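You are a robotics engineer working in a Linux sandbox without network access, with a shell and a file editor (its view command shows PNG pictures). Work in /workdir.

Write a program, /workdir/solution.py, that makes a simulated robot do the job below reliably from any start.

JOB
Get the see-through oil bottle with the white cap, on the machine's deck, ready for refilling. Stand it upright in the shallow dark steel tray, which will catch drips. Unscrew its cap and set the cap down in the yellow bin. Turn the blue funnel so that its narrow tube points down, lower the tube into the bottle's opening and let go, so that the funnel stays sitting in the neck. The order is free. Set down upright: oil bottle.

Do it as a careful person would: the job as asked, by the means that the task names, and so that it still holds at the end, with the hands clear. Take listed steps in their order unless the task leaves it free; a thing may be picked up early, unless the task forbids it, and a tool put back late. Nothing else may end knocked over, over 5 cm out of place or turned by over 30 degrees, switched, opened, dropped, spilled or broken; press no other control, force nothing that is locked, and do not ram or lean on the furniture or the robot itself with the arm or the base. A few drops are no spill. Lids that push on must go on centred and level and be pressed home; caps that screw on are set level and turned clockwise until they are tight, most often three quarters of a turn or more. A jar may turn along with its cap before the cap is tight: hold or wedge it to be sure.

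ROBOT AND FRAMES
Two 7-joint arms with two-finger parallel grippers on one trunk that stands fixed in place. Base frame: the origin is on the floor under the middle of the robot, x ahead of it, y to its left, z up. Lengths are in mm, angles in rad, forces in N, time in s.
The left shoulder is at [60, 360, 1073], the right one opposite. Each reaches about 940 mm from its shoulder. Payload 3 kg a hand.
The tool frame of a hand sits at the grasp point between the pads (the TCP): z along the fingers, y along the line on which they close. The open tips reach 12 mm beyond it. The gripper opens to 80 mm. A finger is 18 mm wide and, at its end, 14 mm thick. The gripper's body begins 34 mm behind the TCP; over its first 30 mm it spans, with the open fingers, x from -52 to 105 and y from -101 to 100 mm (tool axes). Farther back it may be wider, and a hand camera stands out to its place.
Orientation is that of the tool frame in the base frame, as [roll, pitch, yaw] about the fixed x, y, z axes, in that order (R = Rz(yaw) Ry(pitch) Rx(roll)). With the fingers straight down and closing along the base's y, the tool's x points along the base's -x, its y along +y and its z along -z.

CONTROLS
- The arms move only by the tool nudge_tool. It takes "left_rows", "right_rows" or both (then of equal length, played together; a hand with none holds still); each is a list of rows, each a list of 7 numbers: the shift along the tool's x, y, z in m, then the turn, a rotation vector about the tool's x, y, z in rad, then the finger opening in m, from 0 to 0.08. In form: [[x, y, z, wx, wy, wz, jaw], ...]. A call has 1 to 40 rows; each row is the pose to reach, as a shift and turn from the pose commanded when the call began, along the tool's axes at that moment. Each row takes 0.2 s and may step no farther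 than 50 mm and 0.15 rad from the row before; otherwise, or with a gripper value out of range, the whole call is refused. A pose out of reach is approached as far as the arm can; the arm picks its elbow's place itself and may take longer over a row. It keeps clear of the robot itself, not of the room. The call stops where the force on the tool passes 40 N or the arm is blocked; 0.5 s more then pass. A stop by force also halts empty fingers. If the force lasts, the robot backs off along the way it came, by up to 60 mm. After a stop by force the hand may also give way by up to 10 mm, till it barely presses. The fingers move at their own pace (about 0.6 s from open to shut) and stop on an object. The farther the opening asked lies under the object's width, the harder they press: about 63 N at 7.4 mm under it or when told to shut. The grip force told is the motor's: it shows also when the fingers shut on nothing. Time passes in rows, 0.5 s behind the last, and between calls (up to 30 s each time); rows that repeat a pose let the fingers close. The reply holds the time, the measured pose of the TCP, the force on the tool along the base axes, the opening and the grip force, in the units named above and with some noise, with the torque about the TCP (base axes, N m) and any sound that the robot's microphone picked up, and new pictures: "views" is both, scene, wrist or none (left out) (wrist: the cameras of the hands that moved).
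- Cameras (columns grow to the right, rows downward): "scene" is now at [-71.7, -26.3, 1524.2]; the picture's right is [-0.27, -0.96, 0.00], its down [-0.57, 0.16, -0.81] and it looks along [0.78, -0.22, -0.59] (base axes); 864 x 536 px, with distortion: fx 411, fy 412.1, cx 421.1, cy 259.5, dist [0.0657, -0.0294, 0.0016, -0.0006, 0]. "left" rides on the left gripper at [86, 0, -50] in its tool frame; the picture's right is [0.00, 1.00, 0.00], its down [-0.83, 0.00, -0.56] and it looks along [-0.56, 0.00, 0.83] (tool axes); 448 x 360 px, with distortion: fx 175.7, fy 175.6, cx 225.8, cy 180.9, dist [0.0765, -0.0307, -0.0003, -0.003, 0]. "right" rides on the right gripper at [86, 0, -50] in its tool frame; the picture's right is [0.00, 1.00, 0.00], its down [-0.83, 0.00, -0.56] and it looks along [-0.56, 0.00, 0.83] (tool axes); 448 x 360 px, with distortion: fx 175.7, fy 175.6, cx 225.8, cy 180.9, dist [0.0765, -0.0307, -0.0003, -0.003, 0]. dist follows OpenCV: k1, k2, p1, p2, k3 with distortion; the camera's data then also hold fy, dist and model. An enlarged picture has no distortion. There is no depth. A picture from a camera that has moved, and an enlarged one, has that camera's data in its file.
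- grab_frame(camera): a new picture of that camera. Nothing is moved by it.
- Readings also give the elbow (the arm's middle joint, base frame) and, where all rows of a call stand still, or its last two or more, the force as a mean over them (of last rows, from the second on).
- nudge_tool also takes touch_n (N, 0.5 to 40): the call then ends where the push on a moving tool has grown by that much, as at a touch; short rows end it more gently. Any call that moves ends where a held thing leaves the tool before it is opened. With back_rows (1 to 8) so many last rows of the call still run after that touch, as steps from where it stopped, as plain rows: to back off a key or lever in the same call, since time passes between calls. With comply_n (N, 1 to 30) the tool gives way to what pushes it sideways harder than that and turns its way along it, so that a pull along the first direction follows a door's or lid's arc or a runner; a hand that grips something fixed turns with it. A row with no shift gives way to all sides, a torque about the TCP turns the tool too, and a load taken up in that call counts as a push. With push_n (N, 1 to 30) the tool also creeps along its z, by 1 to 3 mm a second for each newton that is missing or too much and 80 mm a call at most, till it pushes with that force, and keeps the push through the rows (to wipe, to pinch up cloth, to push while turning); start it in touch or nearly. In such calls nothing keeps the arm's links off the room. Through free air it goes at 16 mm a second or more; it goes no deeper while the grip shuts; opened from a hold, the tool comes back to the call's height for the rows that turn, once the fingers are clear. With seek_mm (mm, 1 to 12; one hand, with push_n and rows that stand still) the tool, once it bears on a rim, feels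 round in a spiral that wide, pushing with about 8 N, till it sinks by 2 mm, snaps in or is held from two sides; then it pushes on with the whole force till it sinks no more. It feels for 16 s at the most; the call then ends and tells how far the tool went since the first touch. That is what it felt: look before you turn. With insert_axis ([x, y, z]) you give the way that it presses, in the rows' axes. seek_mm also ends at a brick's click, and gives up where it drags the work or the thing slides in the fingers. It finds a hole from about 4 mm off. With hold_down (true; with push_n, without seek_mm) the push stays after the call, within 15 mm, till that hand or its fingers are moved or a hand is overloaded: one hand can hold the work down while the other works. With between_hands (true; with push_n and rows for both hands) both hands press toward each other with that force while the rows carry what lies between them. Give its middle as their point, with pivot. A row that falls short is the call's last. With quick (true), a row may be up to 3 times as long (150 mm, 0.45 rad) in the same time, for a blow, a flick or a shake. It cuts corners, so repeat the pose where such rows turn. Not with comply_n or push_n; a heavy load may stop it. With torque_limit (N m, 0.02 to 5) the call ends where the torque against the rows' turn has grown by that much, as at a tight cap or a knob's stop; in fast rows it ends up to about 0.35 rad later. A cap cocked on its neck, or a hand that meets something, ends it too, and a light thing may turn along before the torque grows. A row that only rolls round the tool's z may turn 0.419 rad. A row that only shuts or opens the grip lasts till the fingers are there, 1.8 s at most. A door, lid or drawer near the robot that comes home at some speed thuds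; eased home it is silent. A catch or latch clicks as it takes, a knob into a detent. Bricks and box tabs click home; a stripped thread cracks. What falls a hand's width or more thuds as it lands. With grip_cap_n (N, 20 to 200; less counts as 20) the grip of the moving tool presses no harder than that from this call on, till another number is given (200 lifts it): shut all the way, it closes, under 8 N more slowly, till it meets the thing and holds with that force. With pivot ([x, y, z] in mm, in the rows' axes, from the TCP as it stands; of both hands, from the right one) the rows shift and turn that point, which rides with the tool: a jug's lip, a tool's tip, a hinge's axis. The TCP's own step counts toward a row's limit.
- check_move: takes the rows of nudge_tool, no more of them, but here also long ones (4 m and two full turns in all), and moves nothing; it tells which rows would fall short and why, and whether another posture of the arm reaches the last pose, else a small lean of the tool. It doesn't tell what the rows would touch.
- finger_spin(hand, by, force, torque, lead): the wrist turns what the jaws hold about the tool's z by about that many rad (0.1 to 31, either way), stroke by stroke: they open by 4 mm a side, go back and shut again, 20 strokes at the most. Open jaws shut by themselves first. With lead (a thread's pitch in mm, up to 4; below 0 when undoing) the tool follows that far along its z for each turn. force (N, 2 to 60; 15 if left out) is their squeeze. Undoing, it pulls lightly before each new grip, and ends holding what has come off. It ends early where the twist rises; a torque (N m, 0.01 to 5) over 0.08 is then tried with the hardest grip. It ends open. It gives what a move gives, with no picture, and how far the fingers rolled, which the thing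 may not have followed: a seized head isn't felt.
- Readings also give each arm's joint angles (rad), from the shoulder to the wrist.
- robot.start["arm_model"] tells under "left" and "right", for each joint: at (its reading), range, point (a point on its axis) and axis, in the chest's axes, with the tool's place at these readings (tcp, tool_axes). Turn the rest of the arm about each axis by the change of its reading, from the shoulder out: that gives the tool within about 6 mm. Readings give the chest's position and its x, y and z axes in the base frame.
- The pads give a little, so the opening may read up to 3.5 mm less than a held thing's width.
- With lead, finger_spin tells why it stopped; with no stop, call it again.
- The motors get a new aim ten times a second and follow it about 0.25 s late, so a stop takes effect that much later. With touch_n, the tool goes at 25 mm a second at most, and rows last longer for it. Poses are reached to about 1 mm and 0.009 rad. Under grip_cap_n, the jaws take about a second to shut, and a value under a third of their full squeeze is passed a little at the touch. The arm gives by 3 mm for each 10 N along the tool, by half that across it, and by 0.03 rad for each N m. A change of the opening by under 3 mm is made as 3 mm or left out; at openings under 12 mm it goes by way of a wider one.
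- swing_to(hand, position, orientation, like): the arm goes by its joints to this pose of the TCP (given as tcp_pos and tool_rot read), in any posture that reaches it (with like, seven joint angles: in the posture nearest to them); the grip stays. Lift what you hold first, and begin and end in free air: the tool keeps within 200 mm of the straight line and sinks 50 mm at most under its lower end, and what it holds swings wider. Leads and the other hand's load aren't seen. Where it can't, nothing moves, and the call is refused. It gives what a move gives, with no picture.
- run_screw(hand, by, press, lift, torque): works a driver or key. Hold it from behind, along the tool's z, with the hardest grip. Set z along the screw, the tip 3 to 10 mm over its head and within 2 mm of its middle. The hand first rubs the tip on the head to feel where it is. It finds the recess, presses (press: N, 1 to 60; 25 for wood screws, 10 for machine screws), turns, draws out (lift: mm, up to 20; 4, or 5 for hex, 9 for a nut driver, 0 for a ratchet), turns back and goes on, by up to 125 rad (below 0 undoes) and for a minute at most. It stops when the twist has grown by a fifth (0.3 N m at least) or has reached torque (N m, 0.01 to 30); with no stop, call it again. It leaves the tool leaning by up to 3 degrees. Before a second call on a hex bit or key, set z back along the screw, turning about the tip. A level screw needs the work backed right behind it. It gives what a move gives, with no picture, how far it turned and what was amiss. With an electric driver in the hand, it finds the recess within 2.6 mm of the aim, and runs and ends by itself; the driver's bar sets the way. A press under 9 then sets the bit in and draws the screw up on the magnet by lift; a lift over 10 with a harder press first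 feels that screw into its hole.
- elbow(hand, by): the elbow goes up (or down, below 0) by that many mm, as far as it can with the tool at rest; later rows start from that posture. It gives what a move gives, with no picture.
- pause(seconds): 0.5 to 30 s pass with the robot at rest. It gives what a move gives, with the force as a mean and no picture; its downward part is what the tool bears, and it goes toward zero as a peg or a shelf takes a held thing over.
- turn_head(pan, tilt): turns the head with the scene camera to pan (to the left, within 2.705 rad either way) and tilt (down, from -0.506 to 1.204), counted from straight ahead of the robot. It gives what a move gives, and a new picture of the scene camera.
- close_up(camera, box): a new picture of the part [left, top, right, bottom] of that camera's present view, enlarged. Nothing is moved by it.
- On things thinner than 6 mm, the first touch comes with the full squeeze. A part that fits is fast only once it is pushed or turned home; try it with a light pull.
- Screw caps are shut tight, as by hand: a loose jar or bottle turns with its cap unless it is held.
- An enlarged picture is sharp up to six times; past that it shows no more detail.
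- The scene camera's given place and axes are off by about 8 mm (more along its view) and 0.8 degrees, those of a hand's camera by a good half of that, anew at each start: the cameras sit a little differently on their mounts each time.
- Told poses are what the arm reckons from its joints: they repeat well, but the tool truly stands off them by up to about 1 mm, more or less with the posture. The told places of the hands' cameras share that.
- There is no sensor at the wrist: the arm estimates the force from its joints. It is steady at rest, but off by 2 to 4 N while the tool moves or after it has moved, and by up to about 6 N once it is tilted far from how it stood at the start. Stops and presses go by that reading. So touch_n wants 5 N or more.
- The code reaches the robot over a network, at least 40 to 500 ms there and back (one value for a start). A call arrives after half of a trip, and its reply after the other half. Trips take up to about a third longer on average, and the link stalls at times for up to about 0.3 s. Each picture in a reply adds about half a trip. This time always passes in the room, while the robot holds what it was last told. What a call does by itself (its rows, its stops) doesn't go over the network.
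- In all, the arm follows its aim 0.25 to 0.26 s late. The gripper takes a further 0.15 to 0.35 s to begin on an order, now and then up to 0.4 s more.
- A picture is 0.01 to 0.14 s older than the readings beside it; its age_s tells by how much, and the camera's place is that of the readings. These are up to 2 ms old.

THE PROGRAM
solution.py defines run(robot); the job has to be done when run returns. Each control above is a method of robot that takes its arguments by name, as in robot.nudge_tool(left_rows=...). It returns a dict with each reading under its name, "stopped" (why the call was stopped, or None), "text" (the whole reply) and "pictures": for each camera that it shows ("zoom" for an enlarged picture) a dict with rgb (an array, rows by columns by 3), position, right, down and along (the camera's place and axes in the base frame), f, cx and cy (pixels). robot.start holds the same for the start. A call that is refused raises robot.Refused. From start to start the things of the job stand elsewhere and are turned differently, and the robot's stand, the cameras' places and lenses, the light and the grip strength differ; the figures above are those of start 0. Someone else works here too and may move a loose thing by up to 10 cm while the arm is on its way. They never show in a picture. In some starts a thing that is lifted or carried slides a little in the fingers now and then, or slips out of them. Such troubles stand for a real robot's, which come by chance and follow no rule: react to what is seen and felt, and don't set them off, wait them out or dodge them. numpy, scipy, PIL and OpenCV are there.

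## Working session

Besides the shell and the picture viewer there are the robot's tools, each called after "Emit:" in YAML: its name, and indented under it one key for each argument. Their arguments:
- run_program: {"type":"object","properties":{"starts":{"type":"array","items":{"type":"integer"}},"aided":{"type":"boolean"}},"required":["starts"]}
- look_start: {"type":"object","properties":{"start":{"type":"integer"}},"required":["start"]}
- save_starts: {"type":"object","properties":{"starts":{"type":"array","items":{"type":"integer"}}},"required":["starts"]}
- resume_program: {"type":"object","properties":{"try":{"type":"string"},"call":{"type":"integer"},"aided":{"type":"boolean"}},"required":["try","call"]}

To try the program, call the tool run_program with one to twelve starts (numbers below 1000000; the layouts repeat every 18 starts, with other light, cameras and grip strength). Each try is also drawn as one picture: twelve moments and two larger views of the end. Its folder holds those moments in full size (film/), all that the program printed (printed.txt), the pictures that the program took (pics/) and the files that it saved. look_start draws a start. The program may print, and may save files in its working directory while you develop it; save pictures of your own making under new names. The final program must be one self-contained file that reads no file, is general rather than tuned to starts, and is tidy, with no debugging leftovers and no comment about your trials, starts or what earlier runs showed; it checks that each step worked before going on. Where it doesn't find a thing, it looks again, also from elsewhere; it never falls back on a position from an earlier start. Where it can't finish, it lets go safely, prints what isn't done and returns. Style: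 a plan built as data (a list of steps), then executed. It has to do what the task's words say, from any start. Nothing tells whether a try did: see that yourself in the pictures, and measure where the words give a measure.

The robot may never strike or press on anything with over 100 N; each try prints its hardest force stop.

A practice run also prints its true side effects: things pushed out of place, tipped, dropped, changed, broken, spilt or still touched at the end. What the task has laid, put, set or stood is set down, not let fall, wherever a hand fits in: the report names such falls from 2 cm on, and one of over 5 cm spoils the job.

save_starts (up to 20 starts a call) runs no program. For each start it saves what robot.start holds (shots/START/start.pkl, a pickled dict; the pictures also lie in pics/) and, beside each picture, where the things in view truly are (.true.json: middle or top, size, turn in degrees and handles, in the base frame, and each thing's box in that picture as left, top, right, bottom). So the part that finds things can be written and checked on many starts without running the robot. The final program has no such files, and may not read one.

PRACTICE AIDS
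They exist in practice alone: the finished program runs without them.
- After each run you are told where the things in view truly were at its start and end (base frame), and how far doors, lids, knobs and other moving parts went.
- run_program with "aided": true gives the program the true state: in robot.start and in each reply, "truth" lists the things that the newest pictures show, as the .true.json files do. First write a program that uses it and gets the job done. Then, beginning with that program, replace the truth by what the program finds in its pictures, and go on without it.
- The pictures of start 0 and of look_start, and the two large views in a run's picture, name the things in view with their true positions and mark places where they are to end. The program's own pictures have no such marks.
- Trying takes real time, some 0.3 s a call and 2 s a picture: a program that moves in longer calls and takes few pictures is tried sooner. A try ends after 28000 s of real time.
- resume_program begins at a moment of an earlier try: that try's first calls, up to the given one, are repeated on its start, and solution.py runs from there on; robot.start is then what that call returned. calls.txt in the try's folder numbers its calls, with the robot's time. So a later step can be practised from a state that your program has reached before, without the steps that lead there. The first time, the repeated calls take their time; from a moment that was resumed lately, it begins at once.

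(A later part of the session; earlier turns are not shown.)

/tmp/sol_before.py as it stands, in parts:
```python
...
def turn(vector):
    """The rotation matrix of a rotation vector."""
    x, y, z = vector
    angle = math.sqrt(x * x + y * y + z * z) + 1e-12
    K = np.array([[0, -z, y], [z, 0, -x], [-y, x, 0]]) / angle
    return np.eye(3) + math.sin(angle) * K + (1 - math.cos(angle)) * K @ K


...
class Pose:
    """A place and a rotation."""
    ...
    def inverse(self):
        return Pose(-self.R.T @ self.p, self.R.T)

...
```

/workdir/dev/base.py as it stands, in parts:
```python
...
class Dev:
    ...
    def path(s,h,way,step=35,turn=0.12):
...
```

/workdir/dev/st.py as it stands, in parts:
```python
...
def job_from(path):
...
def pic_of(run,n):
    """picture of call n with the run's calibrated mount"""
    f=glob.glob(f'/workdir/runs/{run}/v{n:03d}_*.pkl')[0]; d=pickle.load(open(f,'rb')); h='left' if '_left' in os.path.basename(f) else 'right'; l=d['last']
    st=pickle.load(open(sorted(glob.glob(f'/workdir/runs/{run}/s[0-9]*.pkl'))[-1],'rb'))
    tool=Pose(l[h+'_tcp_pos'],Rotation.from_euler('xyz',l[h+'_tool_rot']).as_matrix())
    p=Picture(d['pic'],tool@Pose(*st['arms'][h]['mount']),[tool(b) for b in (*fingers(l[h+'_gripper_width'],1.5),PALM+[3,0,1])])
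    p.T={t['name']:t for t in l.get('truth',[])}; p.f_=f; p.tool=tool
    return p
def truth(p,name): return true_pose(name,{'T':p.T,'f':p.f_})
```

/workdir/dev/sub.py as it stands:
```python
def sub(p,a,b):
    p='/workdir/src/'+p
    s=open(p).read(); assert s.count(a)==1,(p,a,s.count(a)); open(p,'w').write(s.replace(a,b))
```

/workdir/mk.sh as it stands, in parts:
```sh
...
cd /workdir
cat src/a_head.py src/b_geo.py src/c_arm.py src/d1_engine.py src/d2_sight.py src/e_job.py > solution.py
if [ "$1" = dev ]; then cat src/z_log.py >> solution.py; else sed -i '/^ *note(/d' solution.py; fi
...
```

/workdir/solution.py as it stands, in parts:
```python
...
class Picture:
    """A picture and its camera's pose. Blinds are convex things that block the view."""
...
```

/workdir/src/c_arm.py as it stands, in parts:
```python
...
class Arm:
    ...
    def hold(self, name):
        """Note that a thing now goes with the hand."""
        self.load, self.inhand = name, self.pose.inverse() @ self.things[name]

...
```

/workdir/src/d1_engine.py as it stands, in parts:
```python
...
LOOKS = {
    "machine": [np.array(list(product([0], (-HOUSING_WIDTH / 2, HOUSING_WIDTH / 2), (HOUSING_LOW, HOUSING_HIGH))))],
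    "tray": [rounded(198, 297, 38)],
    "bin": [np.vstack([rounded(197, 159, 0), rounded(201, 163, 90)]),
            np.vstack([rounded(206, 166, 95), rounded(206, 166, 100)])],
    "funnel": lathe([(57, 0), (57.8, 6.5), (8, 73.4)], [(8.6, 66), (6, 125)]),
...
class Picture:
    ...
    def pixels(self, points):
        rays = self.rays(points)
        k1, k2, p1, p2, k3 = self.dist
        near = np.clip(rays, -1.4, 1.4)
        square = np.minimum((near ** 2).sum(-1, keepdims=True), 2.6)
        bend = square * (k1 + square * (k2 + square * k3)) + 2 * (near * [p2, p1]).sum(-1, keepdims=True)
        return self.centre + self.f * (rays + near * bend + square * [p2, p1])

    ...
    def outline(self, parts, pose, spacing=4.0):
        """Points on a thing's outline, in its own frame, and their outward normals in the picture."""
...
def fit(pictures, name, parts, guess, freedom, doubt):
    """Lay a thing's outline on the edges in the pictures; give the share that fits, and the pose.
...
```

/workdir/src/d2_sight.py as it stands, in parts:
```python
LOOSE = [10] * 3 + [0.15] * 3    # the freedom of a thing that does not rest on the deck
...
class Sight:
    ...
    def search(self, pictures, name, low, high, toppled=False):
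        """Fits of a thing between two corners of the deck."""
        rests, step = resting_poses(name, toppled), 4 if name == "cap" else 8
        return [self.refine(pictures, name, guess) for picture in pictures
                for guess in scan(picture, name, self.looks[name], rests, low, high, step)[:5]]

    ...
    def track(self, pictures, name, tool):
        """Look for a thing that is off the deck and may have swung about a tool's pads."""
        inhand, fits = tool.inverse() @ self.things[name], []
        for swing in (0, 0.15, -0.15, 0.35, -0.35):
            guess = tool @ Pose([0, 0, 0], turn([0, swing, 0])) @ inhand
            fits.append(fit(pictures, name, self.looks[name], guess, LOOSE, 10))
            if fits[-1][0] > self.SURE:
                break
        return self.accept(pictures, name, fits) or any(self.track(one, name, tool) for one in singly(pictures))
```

View /tmp/a.png

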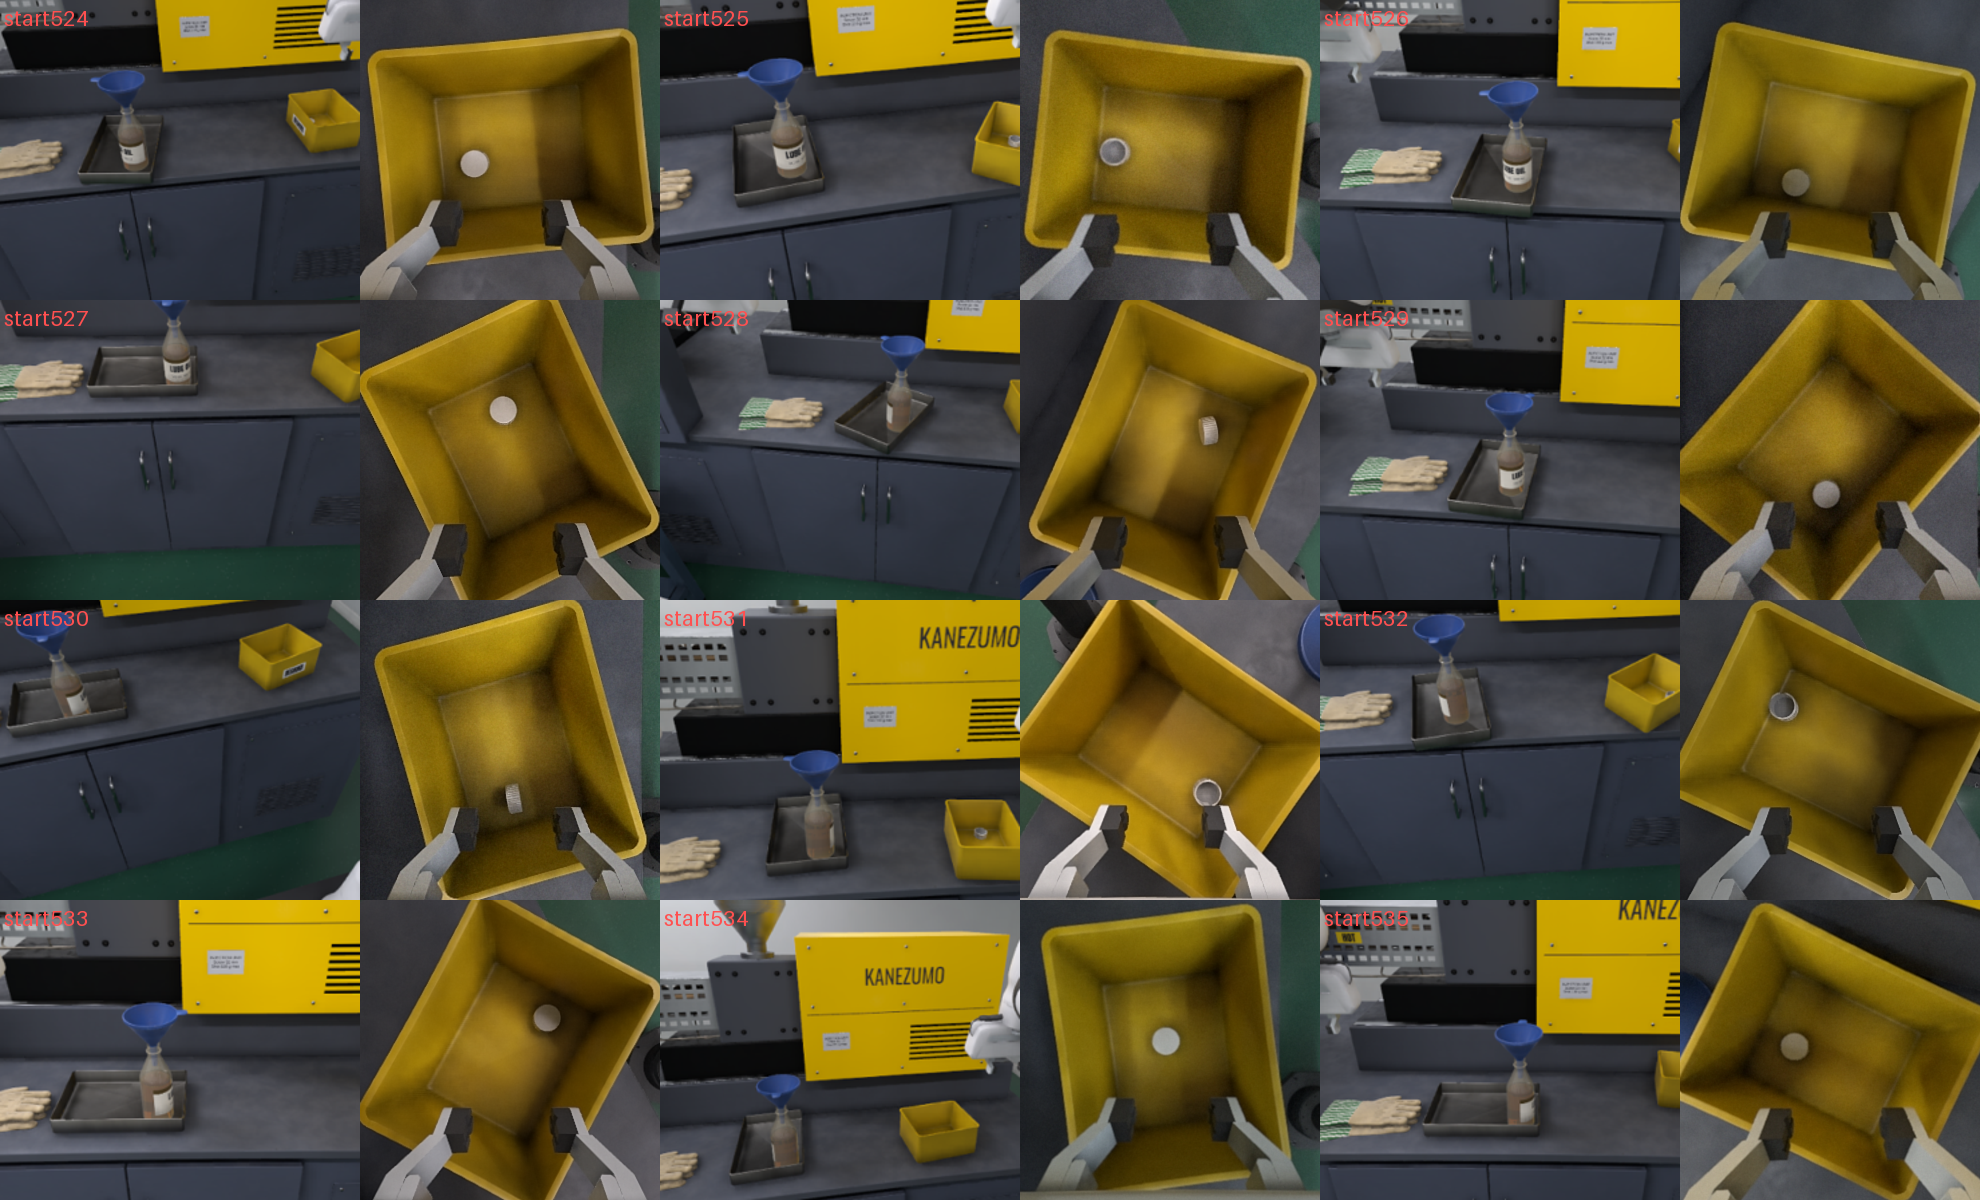

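View /tmp/b.png

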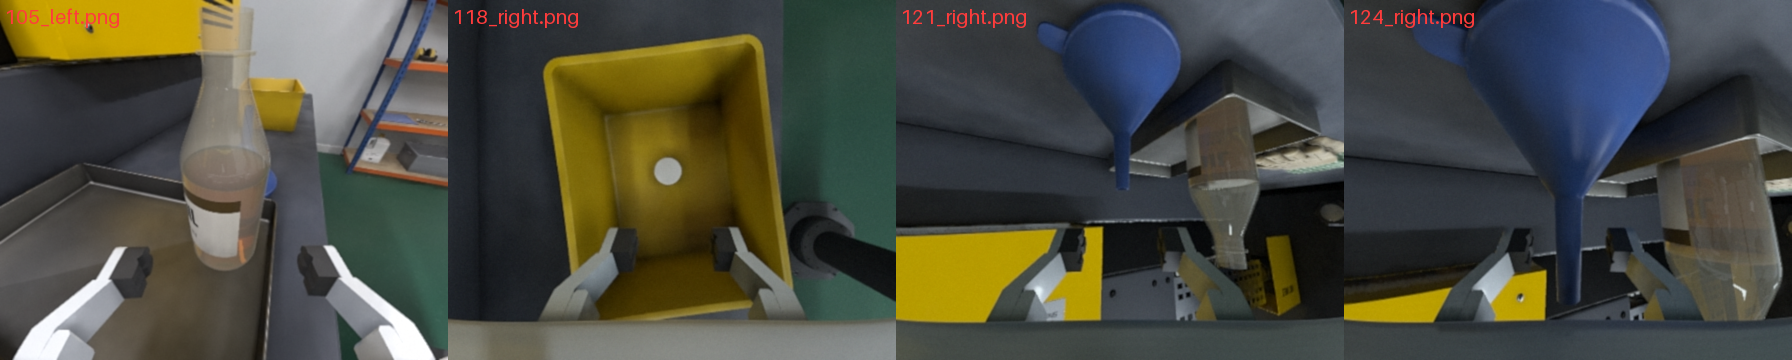

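View /tmp/c.png

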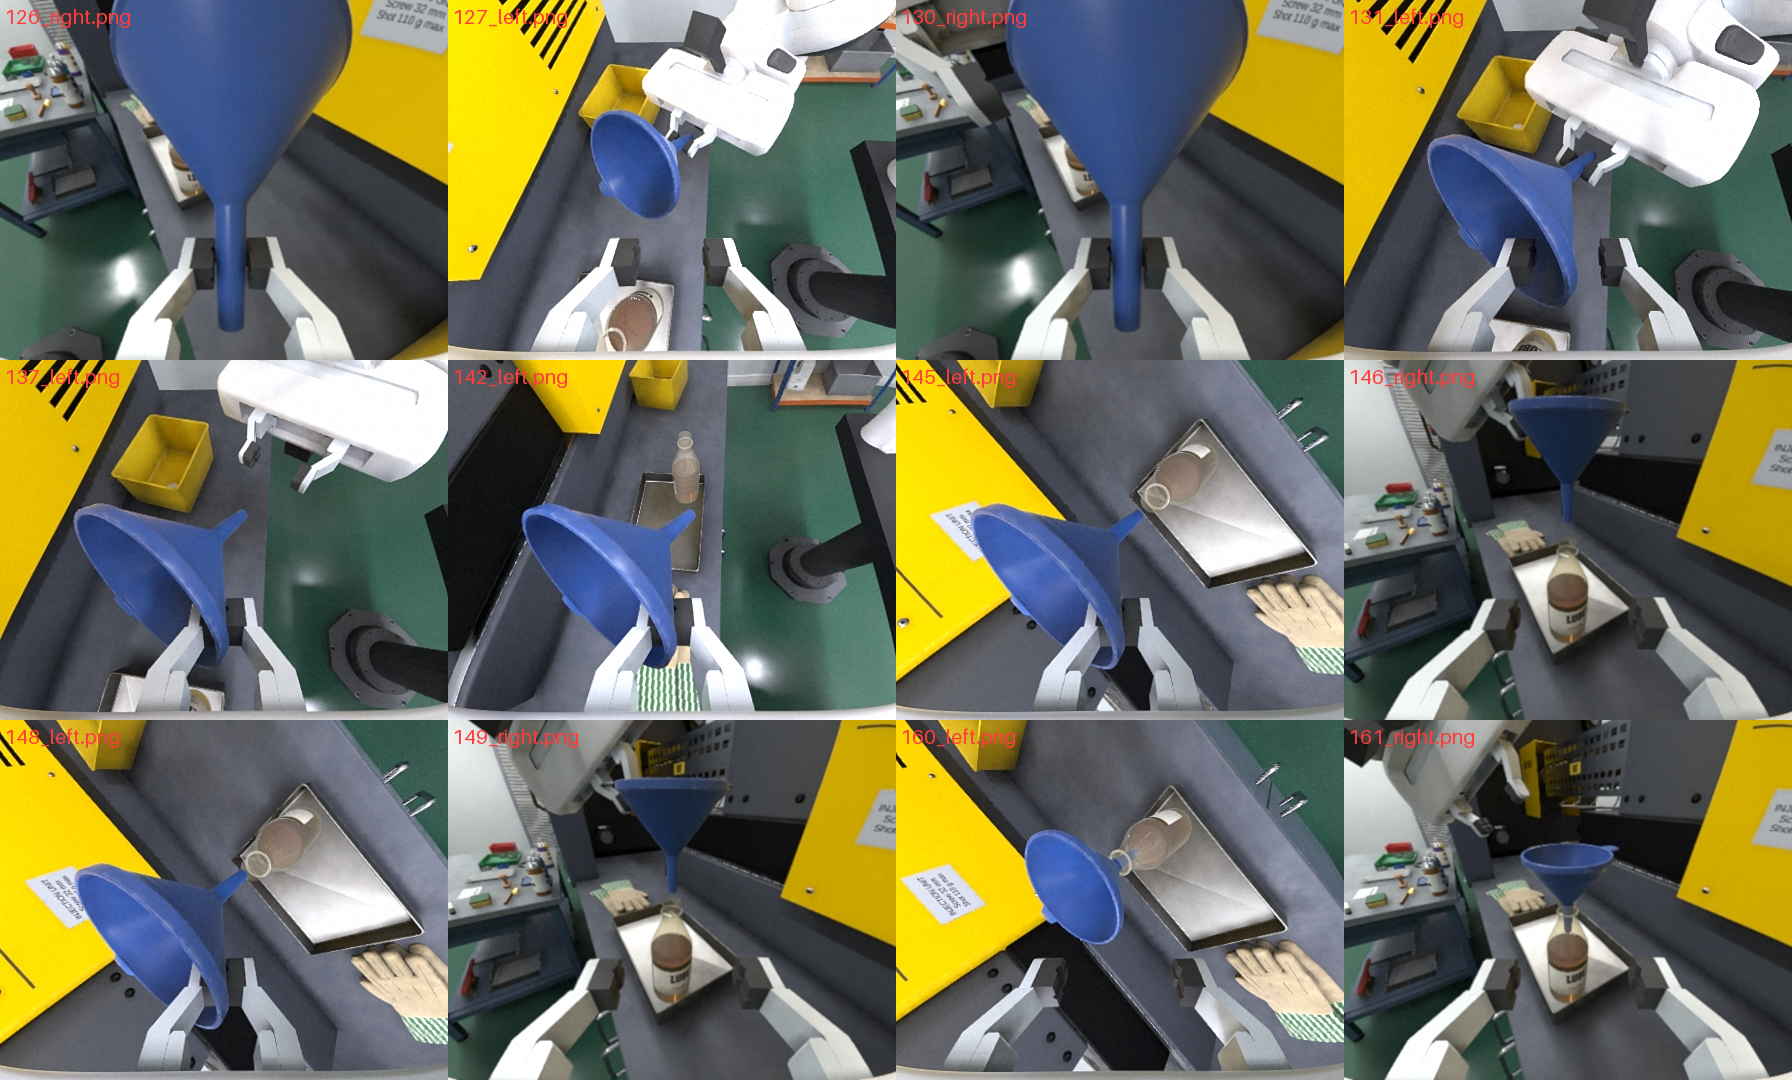

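```bash
cd /workdir && sed -n 84,96p runs/057_start534/calls.txt | tr '\n' ';'; echo; for r in 054_start427 054_start409; do grep -B14 -A14 "TROUBLE" runs/$r/log.txt | cut -c1-150; echo ------; done; cat dev/st.py
```

```text
84 185.3 s grab_frame;85 191.3 s nudge_tool;86 194.6 s nudge_tool;87 196.3 s nudge_tool;88 198.1 s nudge_tool;89 199.8 s nudge_tool;90 201.7 s nudge_tool;91 203.1 s nudge_tool;92 205.9 s nudge_tool;93 206.8 s nudge_tool;94 211.3 s nudge_tool;95 211.5 s grab_frame;96 216.4 s nudge_tool;
101 l t244.4 n17 [719.6 -45.5 1206.5] F[-2.6 -3.8 -1.4] w35.9/0.2 q[0.45 0.41 -0.03 1.42 1.06 0.93 1.57]
   103 see funnel x2 ok q0.89/0.00 n1 [ 779.3 -118.2 1149.6] tilt 119.9 yaw -14 err [ 1.1 -1.3  3. ] dtilt -0.1
104 l t247.5 n4 [724.3 -74.3 1177.6] F[-1.1 -1.8 -1.1] w35.9/0.0 q[0.48 0.48 -0.01 1.39 1.07 0.86 1.54]
105 l t250.0 n9 [730.7 -107.7 1156.7] F[0.3 -3.4 -0.4] w35.9/0.1 q[0.5 0.57 0.01 1.3 1.07 0.82 1.57]
   107 see funnel x2 ok q0.84/0.00 n1 [ 779.5 -118.4 1149.2] tilt 120.1 yaw -13 err [ 1.1 -1.3  2.4] dtilt 0.1
108 l t252.7 n4 [729.3 -107.8 1156.5] F[-1.6 -2.6 -1.1] w4.0/68.5 q[0.5 0.57 0.01 1.3 1.07 0.83 1.56]
      * funnel [760.0, -164.0, 1109.0] 5.0 117
109 r t254.4 n4 [735.5 -196.4 1099.8] F[3.5 2.6 -0.2] w32.2/0.0 q[-0.77 0.39 0.99 1.96 1.58 0.61 0.84]
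      * funnel [763.0, -163.0, 1109.0] 7.0 117
110 r t256.3 n4 [735.5 -196.4 1099.7] F[3.4 2.6 -0.3] w44.2/0.0 q[-0.77 0.39 0.99 1.96 1.58 0.61 0.84]
111 r t257.7 n3 [696.6 -252.2 1117.4] F[2.8 3.3 -1.5] w44.2/0.1 q[-0.95 0.17 0.99 2.1 1.62 0.83 0.87]
cpu 2.2
== seat the funnel in the neck
   112 see funnel x1 NO q0.51/0.00 n5 [ 782.4 -119.7 1153.7] tilt 122.6 yaw -5 err [ 1.8 -3.3  5.5] dtilt 5.6
TROUBLE the funnel is not to be seen
113 r t259.9 n4 [696.7 -251.9 1117.6] F[2.7 3.1 -1.3] w58.3/0.2 q[-0.95 0.17 0.99 2.1 1.62 0.83 0.87]
114 r t264.9 n21 [559.3 -399.7 1248.7] F[1.2 1.4 -1.1] w58.3/0.1 q[-1.06 -0.46 0.78 1.97 0.38 1.34 -0.36]
115 l t269.6 n15 [756.3 398.9 1230.7] F[-0.6 -2.8 -3.0] w3.8/68.0 q[-0.13 0.48 -0.26 1.21 1.11 1.67 1.27]
      * funnel [789.0, 344.0, 1184.0] 7.0 117
cpu 0.4
== seat the funnel in the neck
   116 see funnel x1 ok q0.85/0.00 n1 [ 808.2  391.8 1219.9] tilt 117.2 yaw -13 err [ 2.1 -2.5  3. ] dtilt 0.2
117 l t272.9 n11 [751.1 90.2 1209.8] F[-0.8 -2.4 -0.9] w3.8/67.6 q[0.43 0.29 -0.11 1.52 0.39 0.82 0.84]
      * funnel [800.0, 54.0, 1158.0] -7.0 179
118 r t278.4 n23 [705.0 -90.2 1112.3] F[3.1 3.7 -1.0] w58.3/0.0 q[-0.73 0.51 1.09 1.99 2.0 0.78 0.48]
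   120 see bottle x2 ok q0.95/0.00 n1 [789.7  54.3 864. ] tilt 0.1 yaw 30 err [-0.1  0.3 -0. ] dtilt 0.1
   120 see funnel x2 ok q0.82/0.00 n1 [ 788.8   53.5 1220.5] tilt 179.9 yaw -35 err [-1.9 -4.2  1. ] dtilt -0.1
121 l t281.1 n2 [750.9 91.0 1193.9] F[-0.2 -3.0 -0.7] w3.8/67.9 q[0.43 0.29 -0.11 1.56 0.4 0.78 0.82]
      * funnel [799.0, 54.0, 1142.0] -7.0 180
------
------
"""load a state dump into a Job with a fake robot"""
import pickle, sys, numpy as np
sys.path.insert(0,'/workdir')
import solution as S
from solution import *
class Fake:
    class Refused(Exception): pass
    def __init__(s,start): s.start=start
def job_from(path):
    d=pickle.load(open(path,'rb'))
    import os
    d0=pickle.load(open(os.path.join(os.path.dirname(path),'s000.pkl'),'rb'))
    job=S.Job(Fake(d0['readings']))
    job.link.readings.update(d['readings'])
    job.things.update({k:Pose(*v) for k,v in d['things'].items()})
    job.capped=d['capped']
    for a in (job.left,job.right):
        e=d['arms'][a.side]; a.mount=Pose(*e['mount']); a.load=e['load']; a.inhand=e['inhand'] and Pose(*e['inhand']); a.jaw=e['jaw']; a.aim=a.pose
    job.uncalibrated=[]
    return job
import glob, os, cv2
exec(open('/workdir/dev/off.py').read().split("def true_pose")[1].split("def hand_blinds")[0].join(["def true_pose",""]))
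NAMES={'bottle':'lube oil bottle','cap':'lube oil bottle cap','funnel':'funnel','tray':'purge tray','bin':'yellow regrind bin'}
def pic_of(run,n):
    """picture of call n with the run's calibrated mount"""
    f=glob.glob(f'/workdir/runs/{run}/v{n:03d}_*.pkl')[0]; d=pickle.load(open(f,'rb')); h='left' if '_left' in os.path.basename(f) else 'right'; l=d['last']
    st=pickle.load(open(sorted(glob.glob(f'/workdir/runs/{run}/s[0-9]*.pkl'))[-1],'rb'))
    tool=Pose(l[h+'_tcp_pos'],Rotation.from_euler('xyz',l[h+'_tool_rot']).as_matrix())
    p=Picture(d['pic'],tool@Pose(*st['arms'][h]['mount']),[tool(b) for b in (*fingers(l[h+'_gripper_width'],1.5),PALM+[3,0,1])])
    p.T={t['name']:t for t in l.get('truth',[])}; p.f_=f; p.tool=tool
    return p
def truth(p,name): return true_pose(name,{'T':p.T,'f':p.f_})
```

```bash
cd /workdir && cat > /tmp/t1.py <<'E'
import sys; sys.path.insert(0,'/workdir/dev'); sys.dont_write_bytecode=True
from st import *
np.set_printoptions(precision=1,suppress=True,linewidth=200)
run='054_start427'
job=job_from(f'/workdir/runs/{run}/s111.pkl')
p=pic_of(run,112); T=truth(p,'funnel'); g=job.things['funnel']
print('guess err',g.p-T.p, np.degrees(np.arccos(g.z@T.z)))
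tool=job.left.pose; inhand=tool.inverse()@g
print('true in hand',(tool.inverse()@T).p,(tool.inverse()@T).z*100,'guess',inhand.p,inhand.z*100)
for doubt in (3,4,6,10,14):
    for swing in (0,0.15,-0.15):
        q,f=fit([p],'funnel',LOOKS['funnel'],tool@Pose([0,0,0],turn([0,swing,0]))@inhand,LOOSE,doubt)
        print(doubt,swing,round(q,2),f.p-T.p,round(np.degrees(np.arccos(f.z@T.z)),1))
q,f=fit([p],'funnel',LOOKS['funnel'],T,LOOSE,3); print('from truth',q,f.p-T.p)
im=cv2.resize(p.rgb.astype(np.uint8),None,fx=3,fy=3)
q,f=fit([p],'funnel',LOOKS['funnel'],g,LOOSE,10)
for pose,c in ((g,(255,255,0)),(T,(0,255,0)),(f,(255,0,0))):
    pts,_=p.outline(LOOKS['funnel'],pose)
    for x,y in p.pixels(pose(pts)): cv2.circle(im,(int(3*x+1),int(3*y+1)),2,c,-1)
cv2.imwrite('/tmp/a.png',im[350:1000,100:900,::-1])
E
python3 /tmp/t1.py
```

```text
guess err [ 26.4  45.8 147.2] 120.12636494790257
true in hand [-98.5  -0.1 133.5] [ 83.9  -9.4 -53.6] guess [ -0.1 -46.   20.9] [-1.1 57.4 81.9]
3 0 0.79 [ 29.3  49.8 142.9] 117.3
3 0.15 0.23 [ 26.8  45.  153.2] 114.2
3 -0.15 0.31 [ 30.   44.2 145.8] 125.3
4 0 0.8 [ 29.3  49.8 142.9] 117.3
4 0.15 0.39 [ 22.8  47.6 156.7] 117.7
4 -0.15 0.31 [ 30.   44.2 146.3] 125.4
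6 0 0.5 [ 29.3  44.9 151.6] 121.9
6 0.15 0.49 [ 29.4  44.5 152.1] 122.1
6 -0.15 0.5 [ 29.5  44.4 151.9] 122.3
10 0 0.49 [ 29.3  44.7 151.9] 122.1
10 0.15 0.49 [ 29.5  44.5 154.6] 121.2
10 -0.15 0.51 [ 29.5  44.4 151.9] 122.3
14 0 0.49 [ 29.3  44.7 151.9] 122.1
14 0.15 0.47 [ 29.5  44.6 154.5] 121.1
14 -0.15 0.52 [ 29.4  44.5 152.2] 122.2
from truth 0.10802371790605028 [ 2.3 -0.3  1.1]
```

View /tmp/a.png

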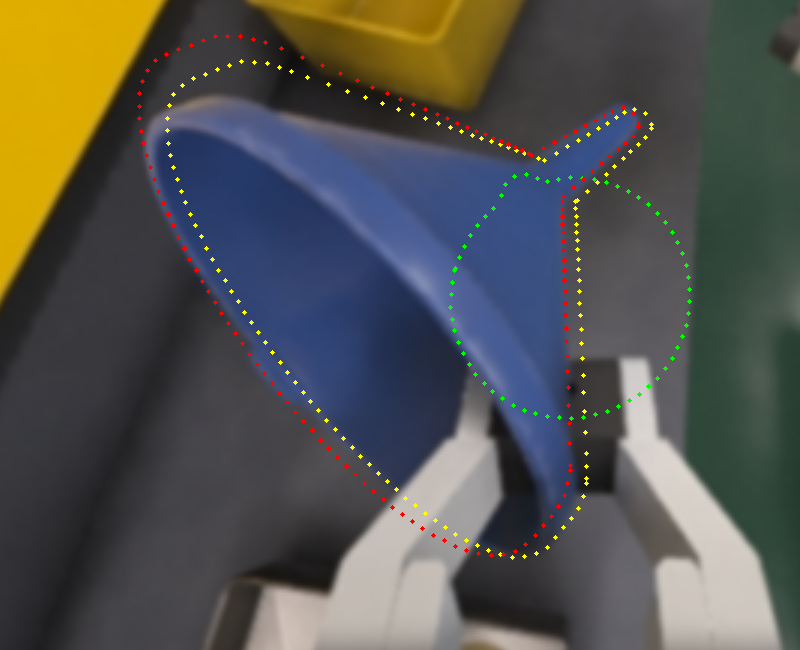

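```bash
cd /workdir && cp solution.py dev/final_v2.py && cat > /tmp/t2.py <<'E'
import sys,json; sys.path.insert(0,'/workdir/dev'); sys.dont_write_bytecode=True
from st import *
from PIL import Image
np.set_printoptions(precision=1,suppress=True,linewidth=200)
def load(f):
    d=json.load(open(f+'.json')); d['rgb']=np.array(Image.open(f+'.png').convert('RGB'))
    if 'f' not in d: d['f']=d['fx']
    return Picture(d,Pose(d['position'],np.column_stack([d['right'],d['down'],d['along']])))
ims=[]
for n in ('048_right','059_right','089_right'):
    p=load('/workdir/runs/056_start516/pics/'+n); best=[]
    for dx,dy in product((-6,0,6),repeat=2):
      for doubt in (4,12):
        q,f=fit([p],'bottle',LOOKS['bottle'],Pose([786+dx,121+dy,864]),[20,20,.7,0,0,0],doubt); best.append((q,doubt,dx,dy,f))
    best.sort(key=lambda e:-e[0]); print(n,[(round(b[0],2),b[1],b[4].p.round().tolist()) for b in best[:18:3]])
    im=cv2.resize(p.rgb.astype(np.uint8),None,fx=2,fy=2); f=best[0][4]
    pts,_=p.outline(LOOKS['bottle'],f)
    for x,y in p.pixels(f(pts)): cv2.circle(im,(int(2*x+.5),int(2*y+.5)),1,(255,0,0),-1)
    ims.append(im[:640,200:720])
cv2.imwrite('/tmp/a.png',np.hstack(ims)[:,:,::-1])
E
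python3 /tmp/t2.py
```

```text
048_right [(0.81, 12, [783.0, 117.0, 865.0]), (0.81, 12, [783.0, 117.0, 865.0]), (0.8, 4, [783.0, 117.0, 865.0]), (0.8, 12, [783.0, 117.0, 865.0]), (0.8, 12, [783.0, 117.0, 865.0]), (0.31, 4, [776.0, 117.0, 864.0])]
059_right [(0.56, 12, [787.0, 117.0, 864.0]), (0.55, 4, [787.0, 117.0, 864.0]), (0.55, 12, [787.0, 117.0, 864.0]), (0.46, 4, [793.0, 122.0, 864.0]), (0.39, 12, [783.0, 114.0, 864.0]), (0.27, 4, [773.0, 123.0, 864.0])]
089_right [(0.86, 4, [778.0, 119.0, 863.0]), (0.86, 12, [778.0, 118.0, 863.0]), (0.85, 12, [778.0, 119.0, 863.0]), (0.85, 4, [778.0, 118.0, 863.0]), (0.85, 4, [778.0, 118.0, 863.0]), (0.84, 4, [778.0, 118.0, 863.0])]
```

View /tmp/a.png

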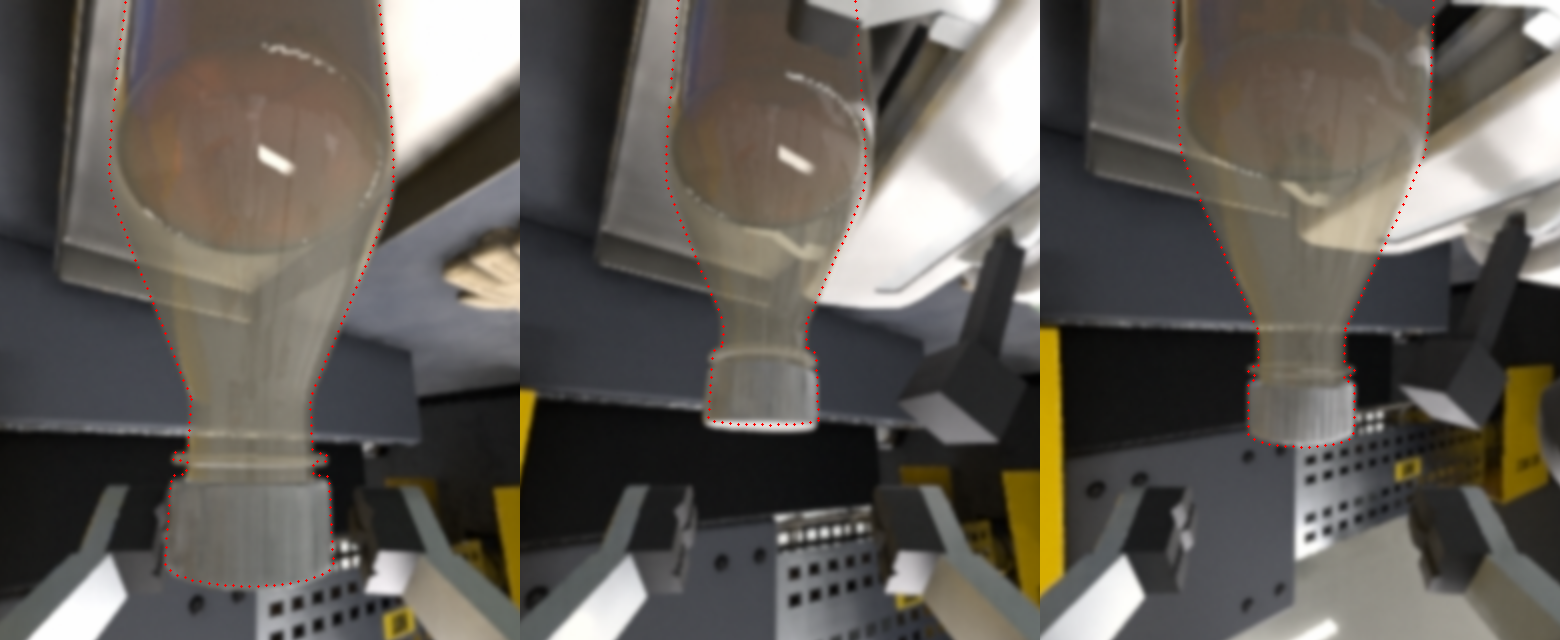

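```bash
cd /workdir && python3 -B - <<'E'
import sys; sys.path.insert(0,'dev')
from sub import sub
sub('d2_sight.py','''        for swing in (0, 0.15, -0.15, 0.35, -0.35):
            guess = tool @ Pose([0, 0, 0], turn([0, swing, 0])) @ inhand
            fits.append(fit(pictures, name, self.looks[name], guess, LOOSE, 10))
''','''        for swing, doubt in product((0, 0.15, -0.15, 0.35, -0.35), (10, 4)):
            guess = tool @ Pose([0, 0, 0], turn([0, swing, 0])) @ inhand
            fits.append(fit(pictures, name, self.looks[name], guess, LOOSE, doubt))
''')
sub('c_arm.py','"""Note that a thing now goes with the hand."""','"""From now on the thing goes with the hand."""')
E
./mk.sh final && diff dev/final_v2.py solution.py
cat > /tmp/t3.py <<'E'
import sys,re; sys.path.insert(0,'/workdir/dev'); sys.dont_write_bytecode=True
from st import *
np.set_printoptions(precision=1,suppress=True,linewidth=200)
for r in sorted(glob.glob('/workdir/runs/054*')):
    run=os.path.basename(r); log=open(r+'/log.txt').read()
    m=re.search(r'== seat the funnel in the neck\n\s+(\d+) see funnel x1 (.*)',log)
    if not m: continue
    n=int(m[1]); job=job_from(f'{r}/s{n-1:03d}.pkl'); p=pic_of(run,n)
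    ok=job.sight.track([p],'funnel',job.left.pose); f=job.things['funnel']; t=p.T['funnel']
    print(run,m[2][:9],m[2][m[2].index('err'):],'-> now',ok,'dtilt',round(np.degrees(np.arccos(f.z[2]))-t['tilt'],1),'centre off',round(np.linalg.norm(f([0,0,62.5])-t['centre']),1))
E
python3 /tmp/t3.py
```

```text
1465 solution.py
319c319
<         """Note that a thing now goes with the hand."""
---
>         """From now on the thing goes with the hand."""
840c840
<         for swing in (0, 0.15, -0.15, 0.35, -0.35):
---
>         for swing, doubt in product((0, 0.15, -0.15, 0.35, -0.35), (10, 4)):
842c842
<             fits.append(fit(pictures, name, self.looks[name], guess, LOOSE, 10))
---
>             fits.append(fit(pictures, name, self.looks[name], guess, LOOSE, doubt))
054_start405 ok q0.87/ err [ 2.   1.2 -0.5] dtilt 0.2 -> now True dtilt 0.2 centre off 9.8
054_start409 ok q0.83/ err [-0.7  1.3 -1.3] dtilt -0.3 -> now True dtilt -0.3 centre off 9.3
054_start421 ok q0.84/ err [ 1.3  2.3 -1.3] dtilt -0.1 -> now True dtilt -0.1 centre off 9.7
054_start422 ok q0.90/ err [ 1.   1.3 -0.9] dtilt 0.8 -> now True dtilt 0.8 centre off 11.4
054_start423 ok q0.90/ err [-0.9  0.9  1.2] dtilt -0.0 -> now True dtilt -0.0 centre off 9.8
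054_start424 ok q0.93/ err [ 0.2  1.  -0.6] dtilt 0.1 -> now True dtilt 0.1 centre off 10.5
054_start425 ok q0.87/ err [0.  0.2 0.2] dtilt 0.5 -> now True dtilt 0.5 centre off 10.0
054_start426 ok q0.87/ err [17.9 -2.2 -9.9] dtilt -0.1 BAD -> now True dtilt -0.1 centre off 10.6
054_start427 NO q0.51/ err [ 1.8 -3.3  5.5] dtilt 5.6 -> now True dtilt 0.3 centre off 9.8
054_start428 ok q0.90/ err [ 0.2 -0.7  1. ] dtilt -0.1 -> now True dtilt -0.1 centre off 10.5
054_start429 ok q0.85/ err [ 0.6  0.6 -1.1] dtilt -0.2 -> now True dtilt -0.2 centre off 9.5
054_start430 ok q0.85/ err [-0.2  1.4 -0.5] dtilt -0.1 -> now True dtilt -0.1 centre off 10.7
```

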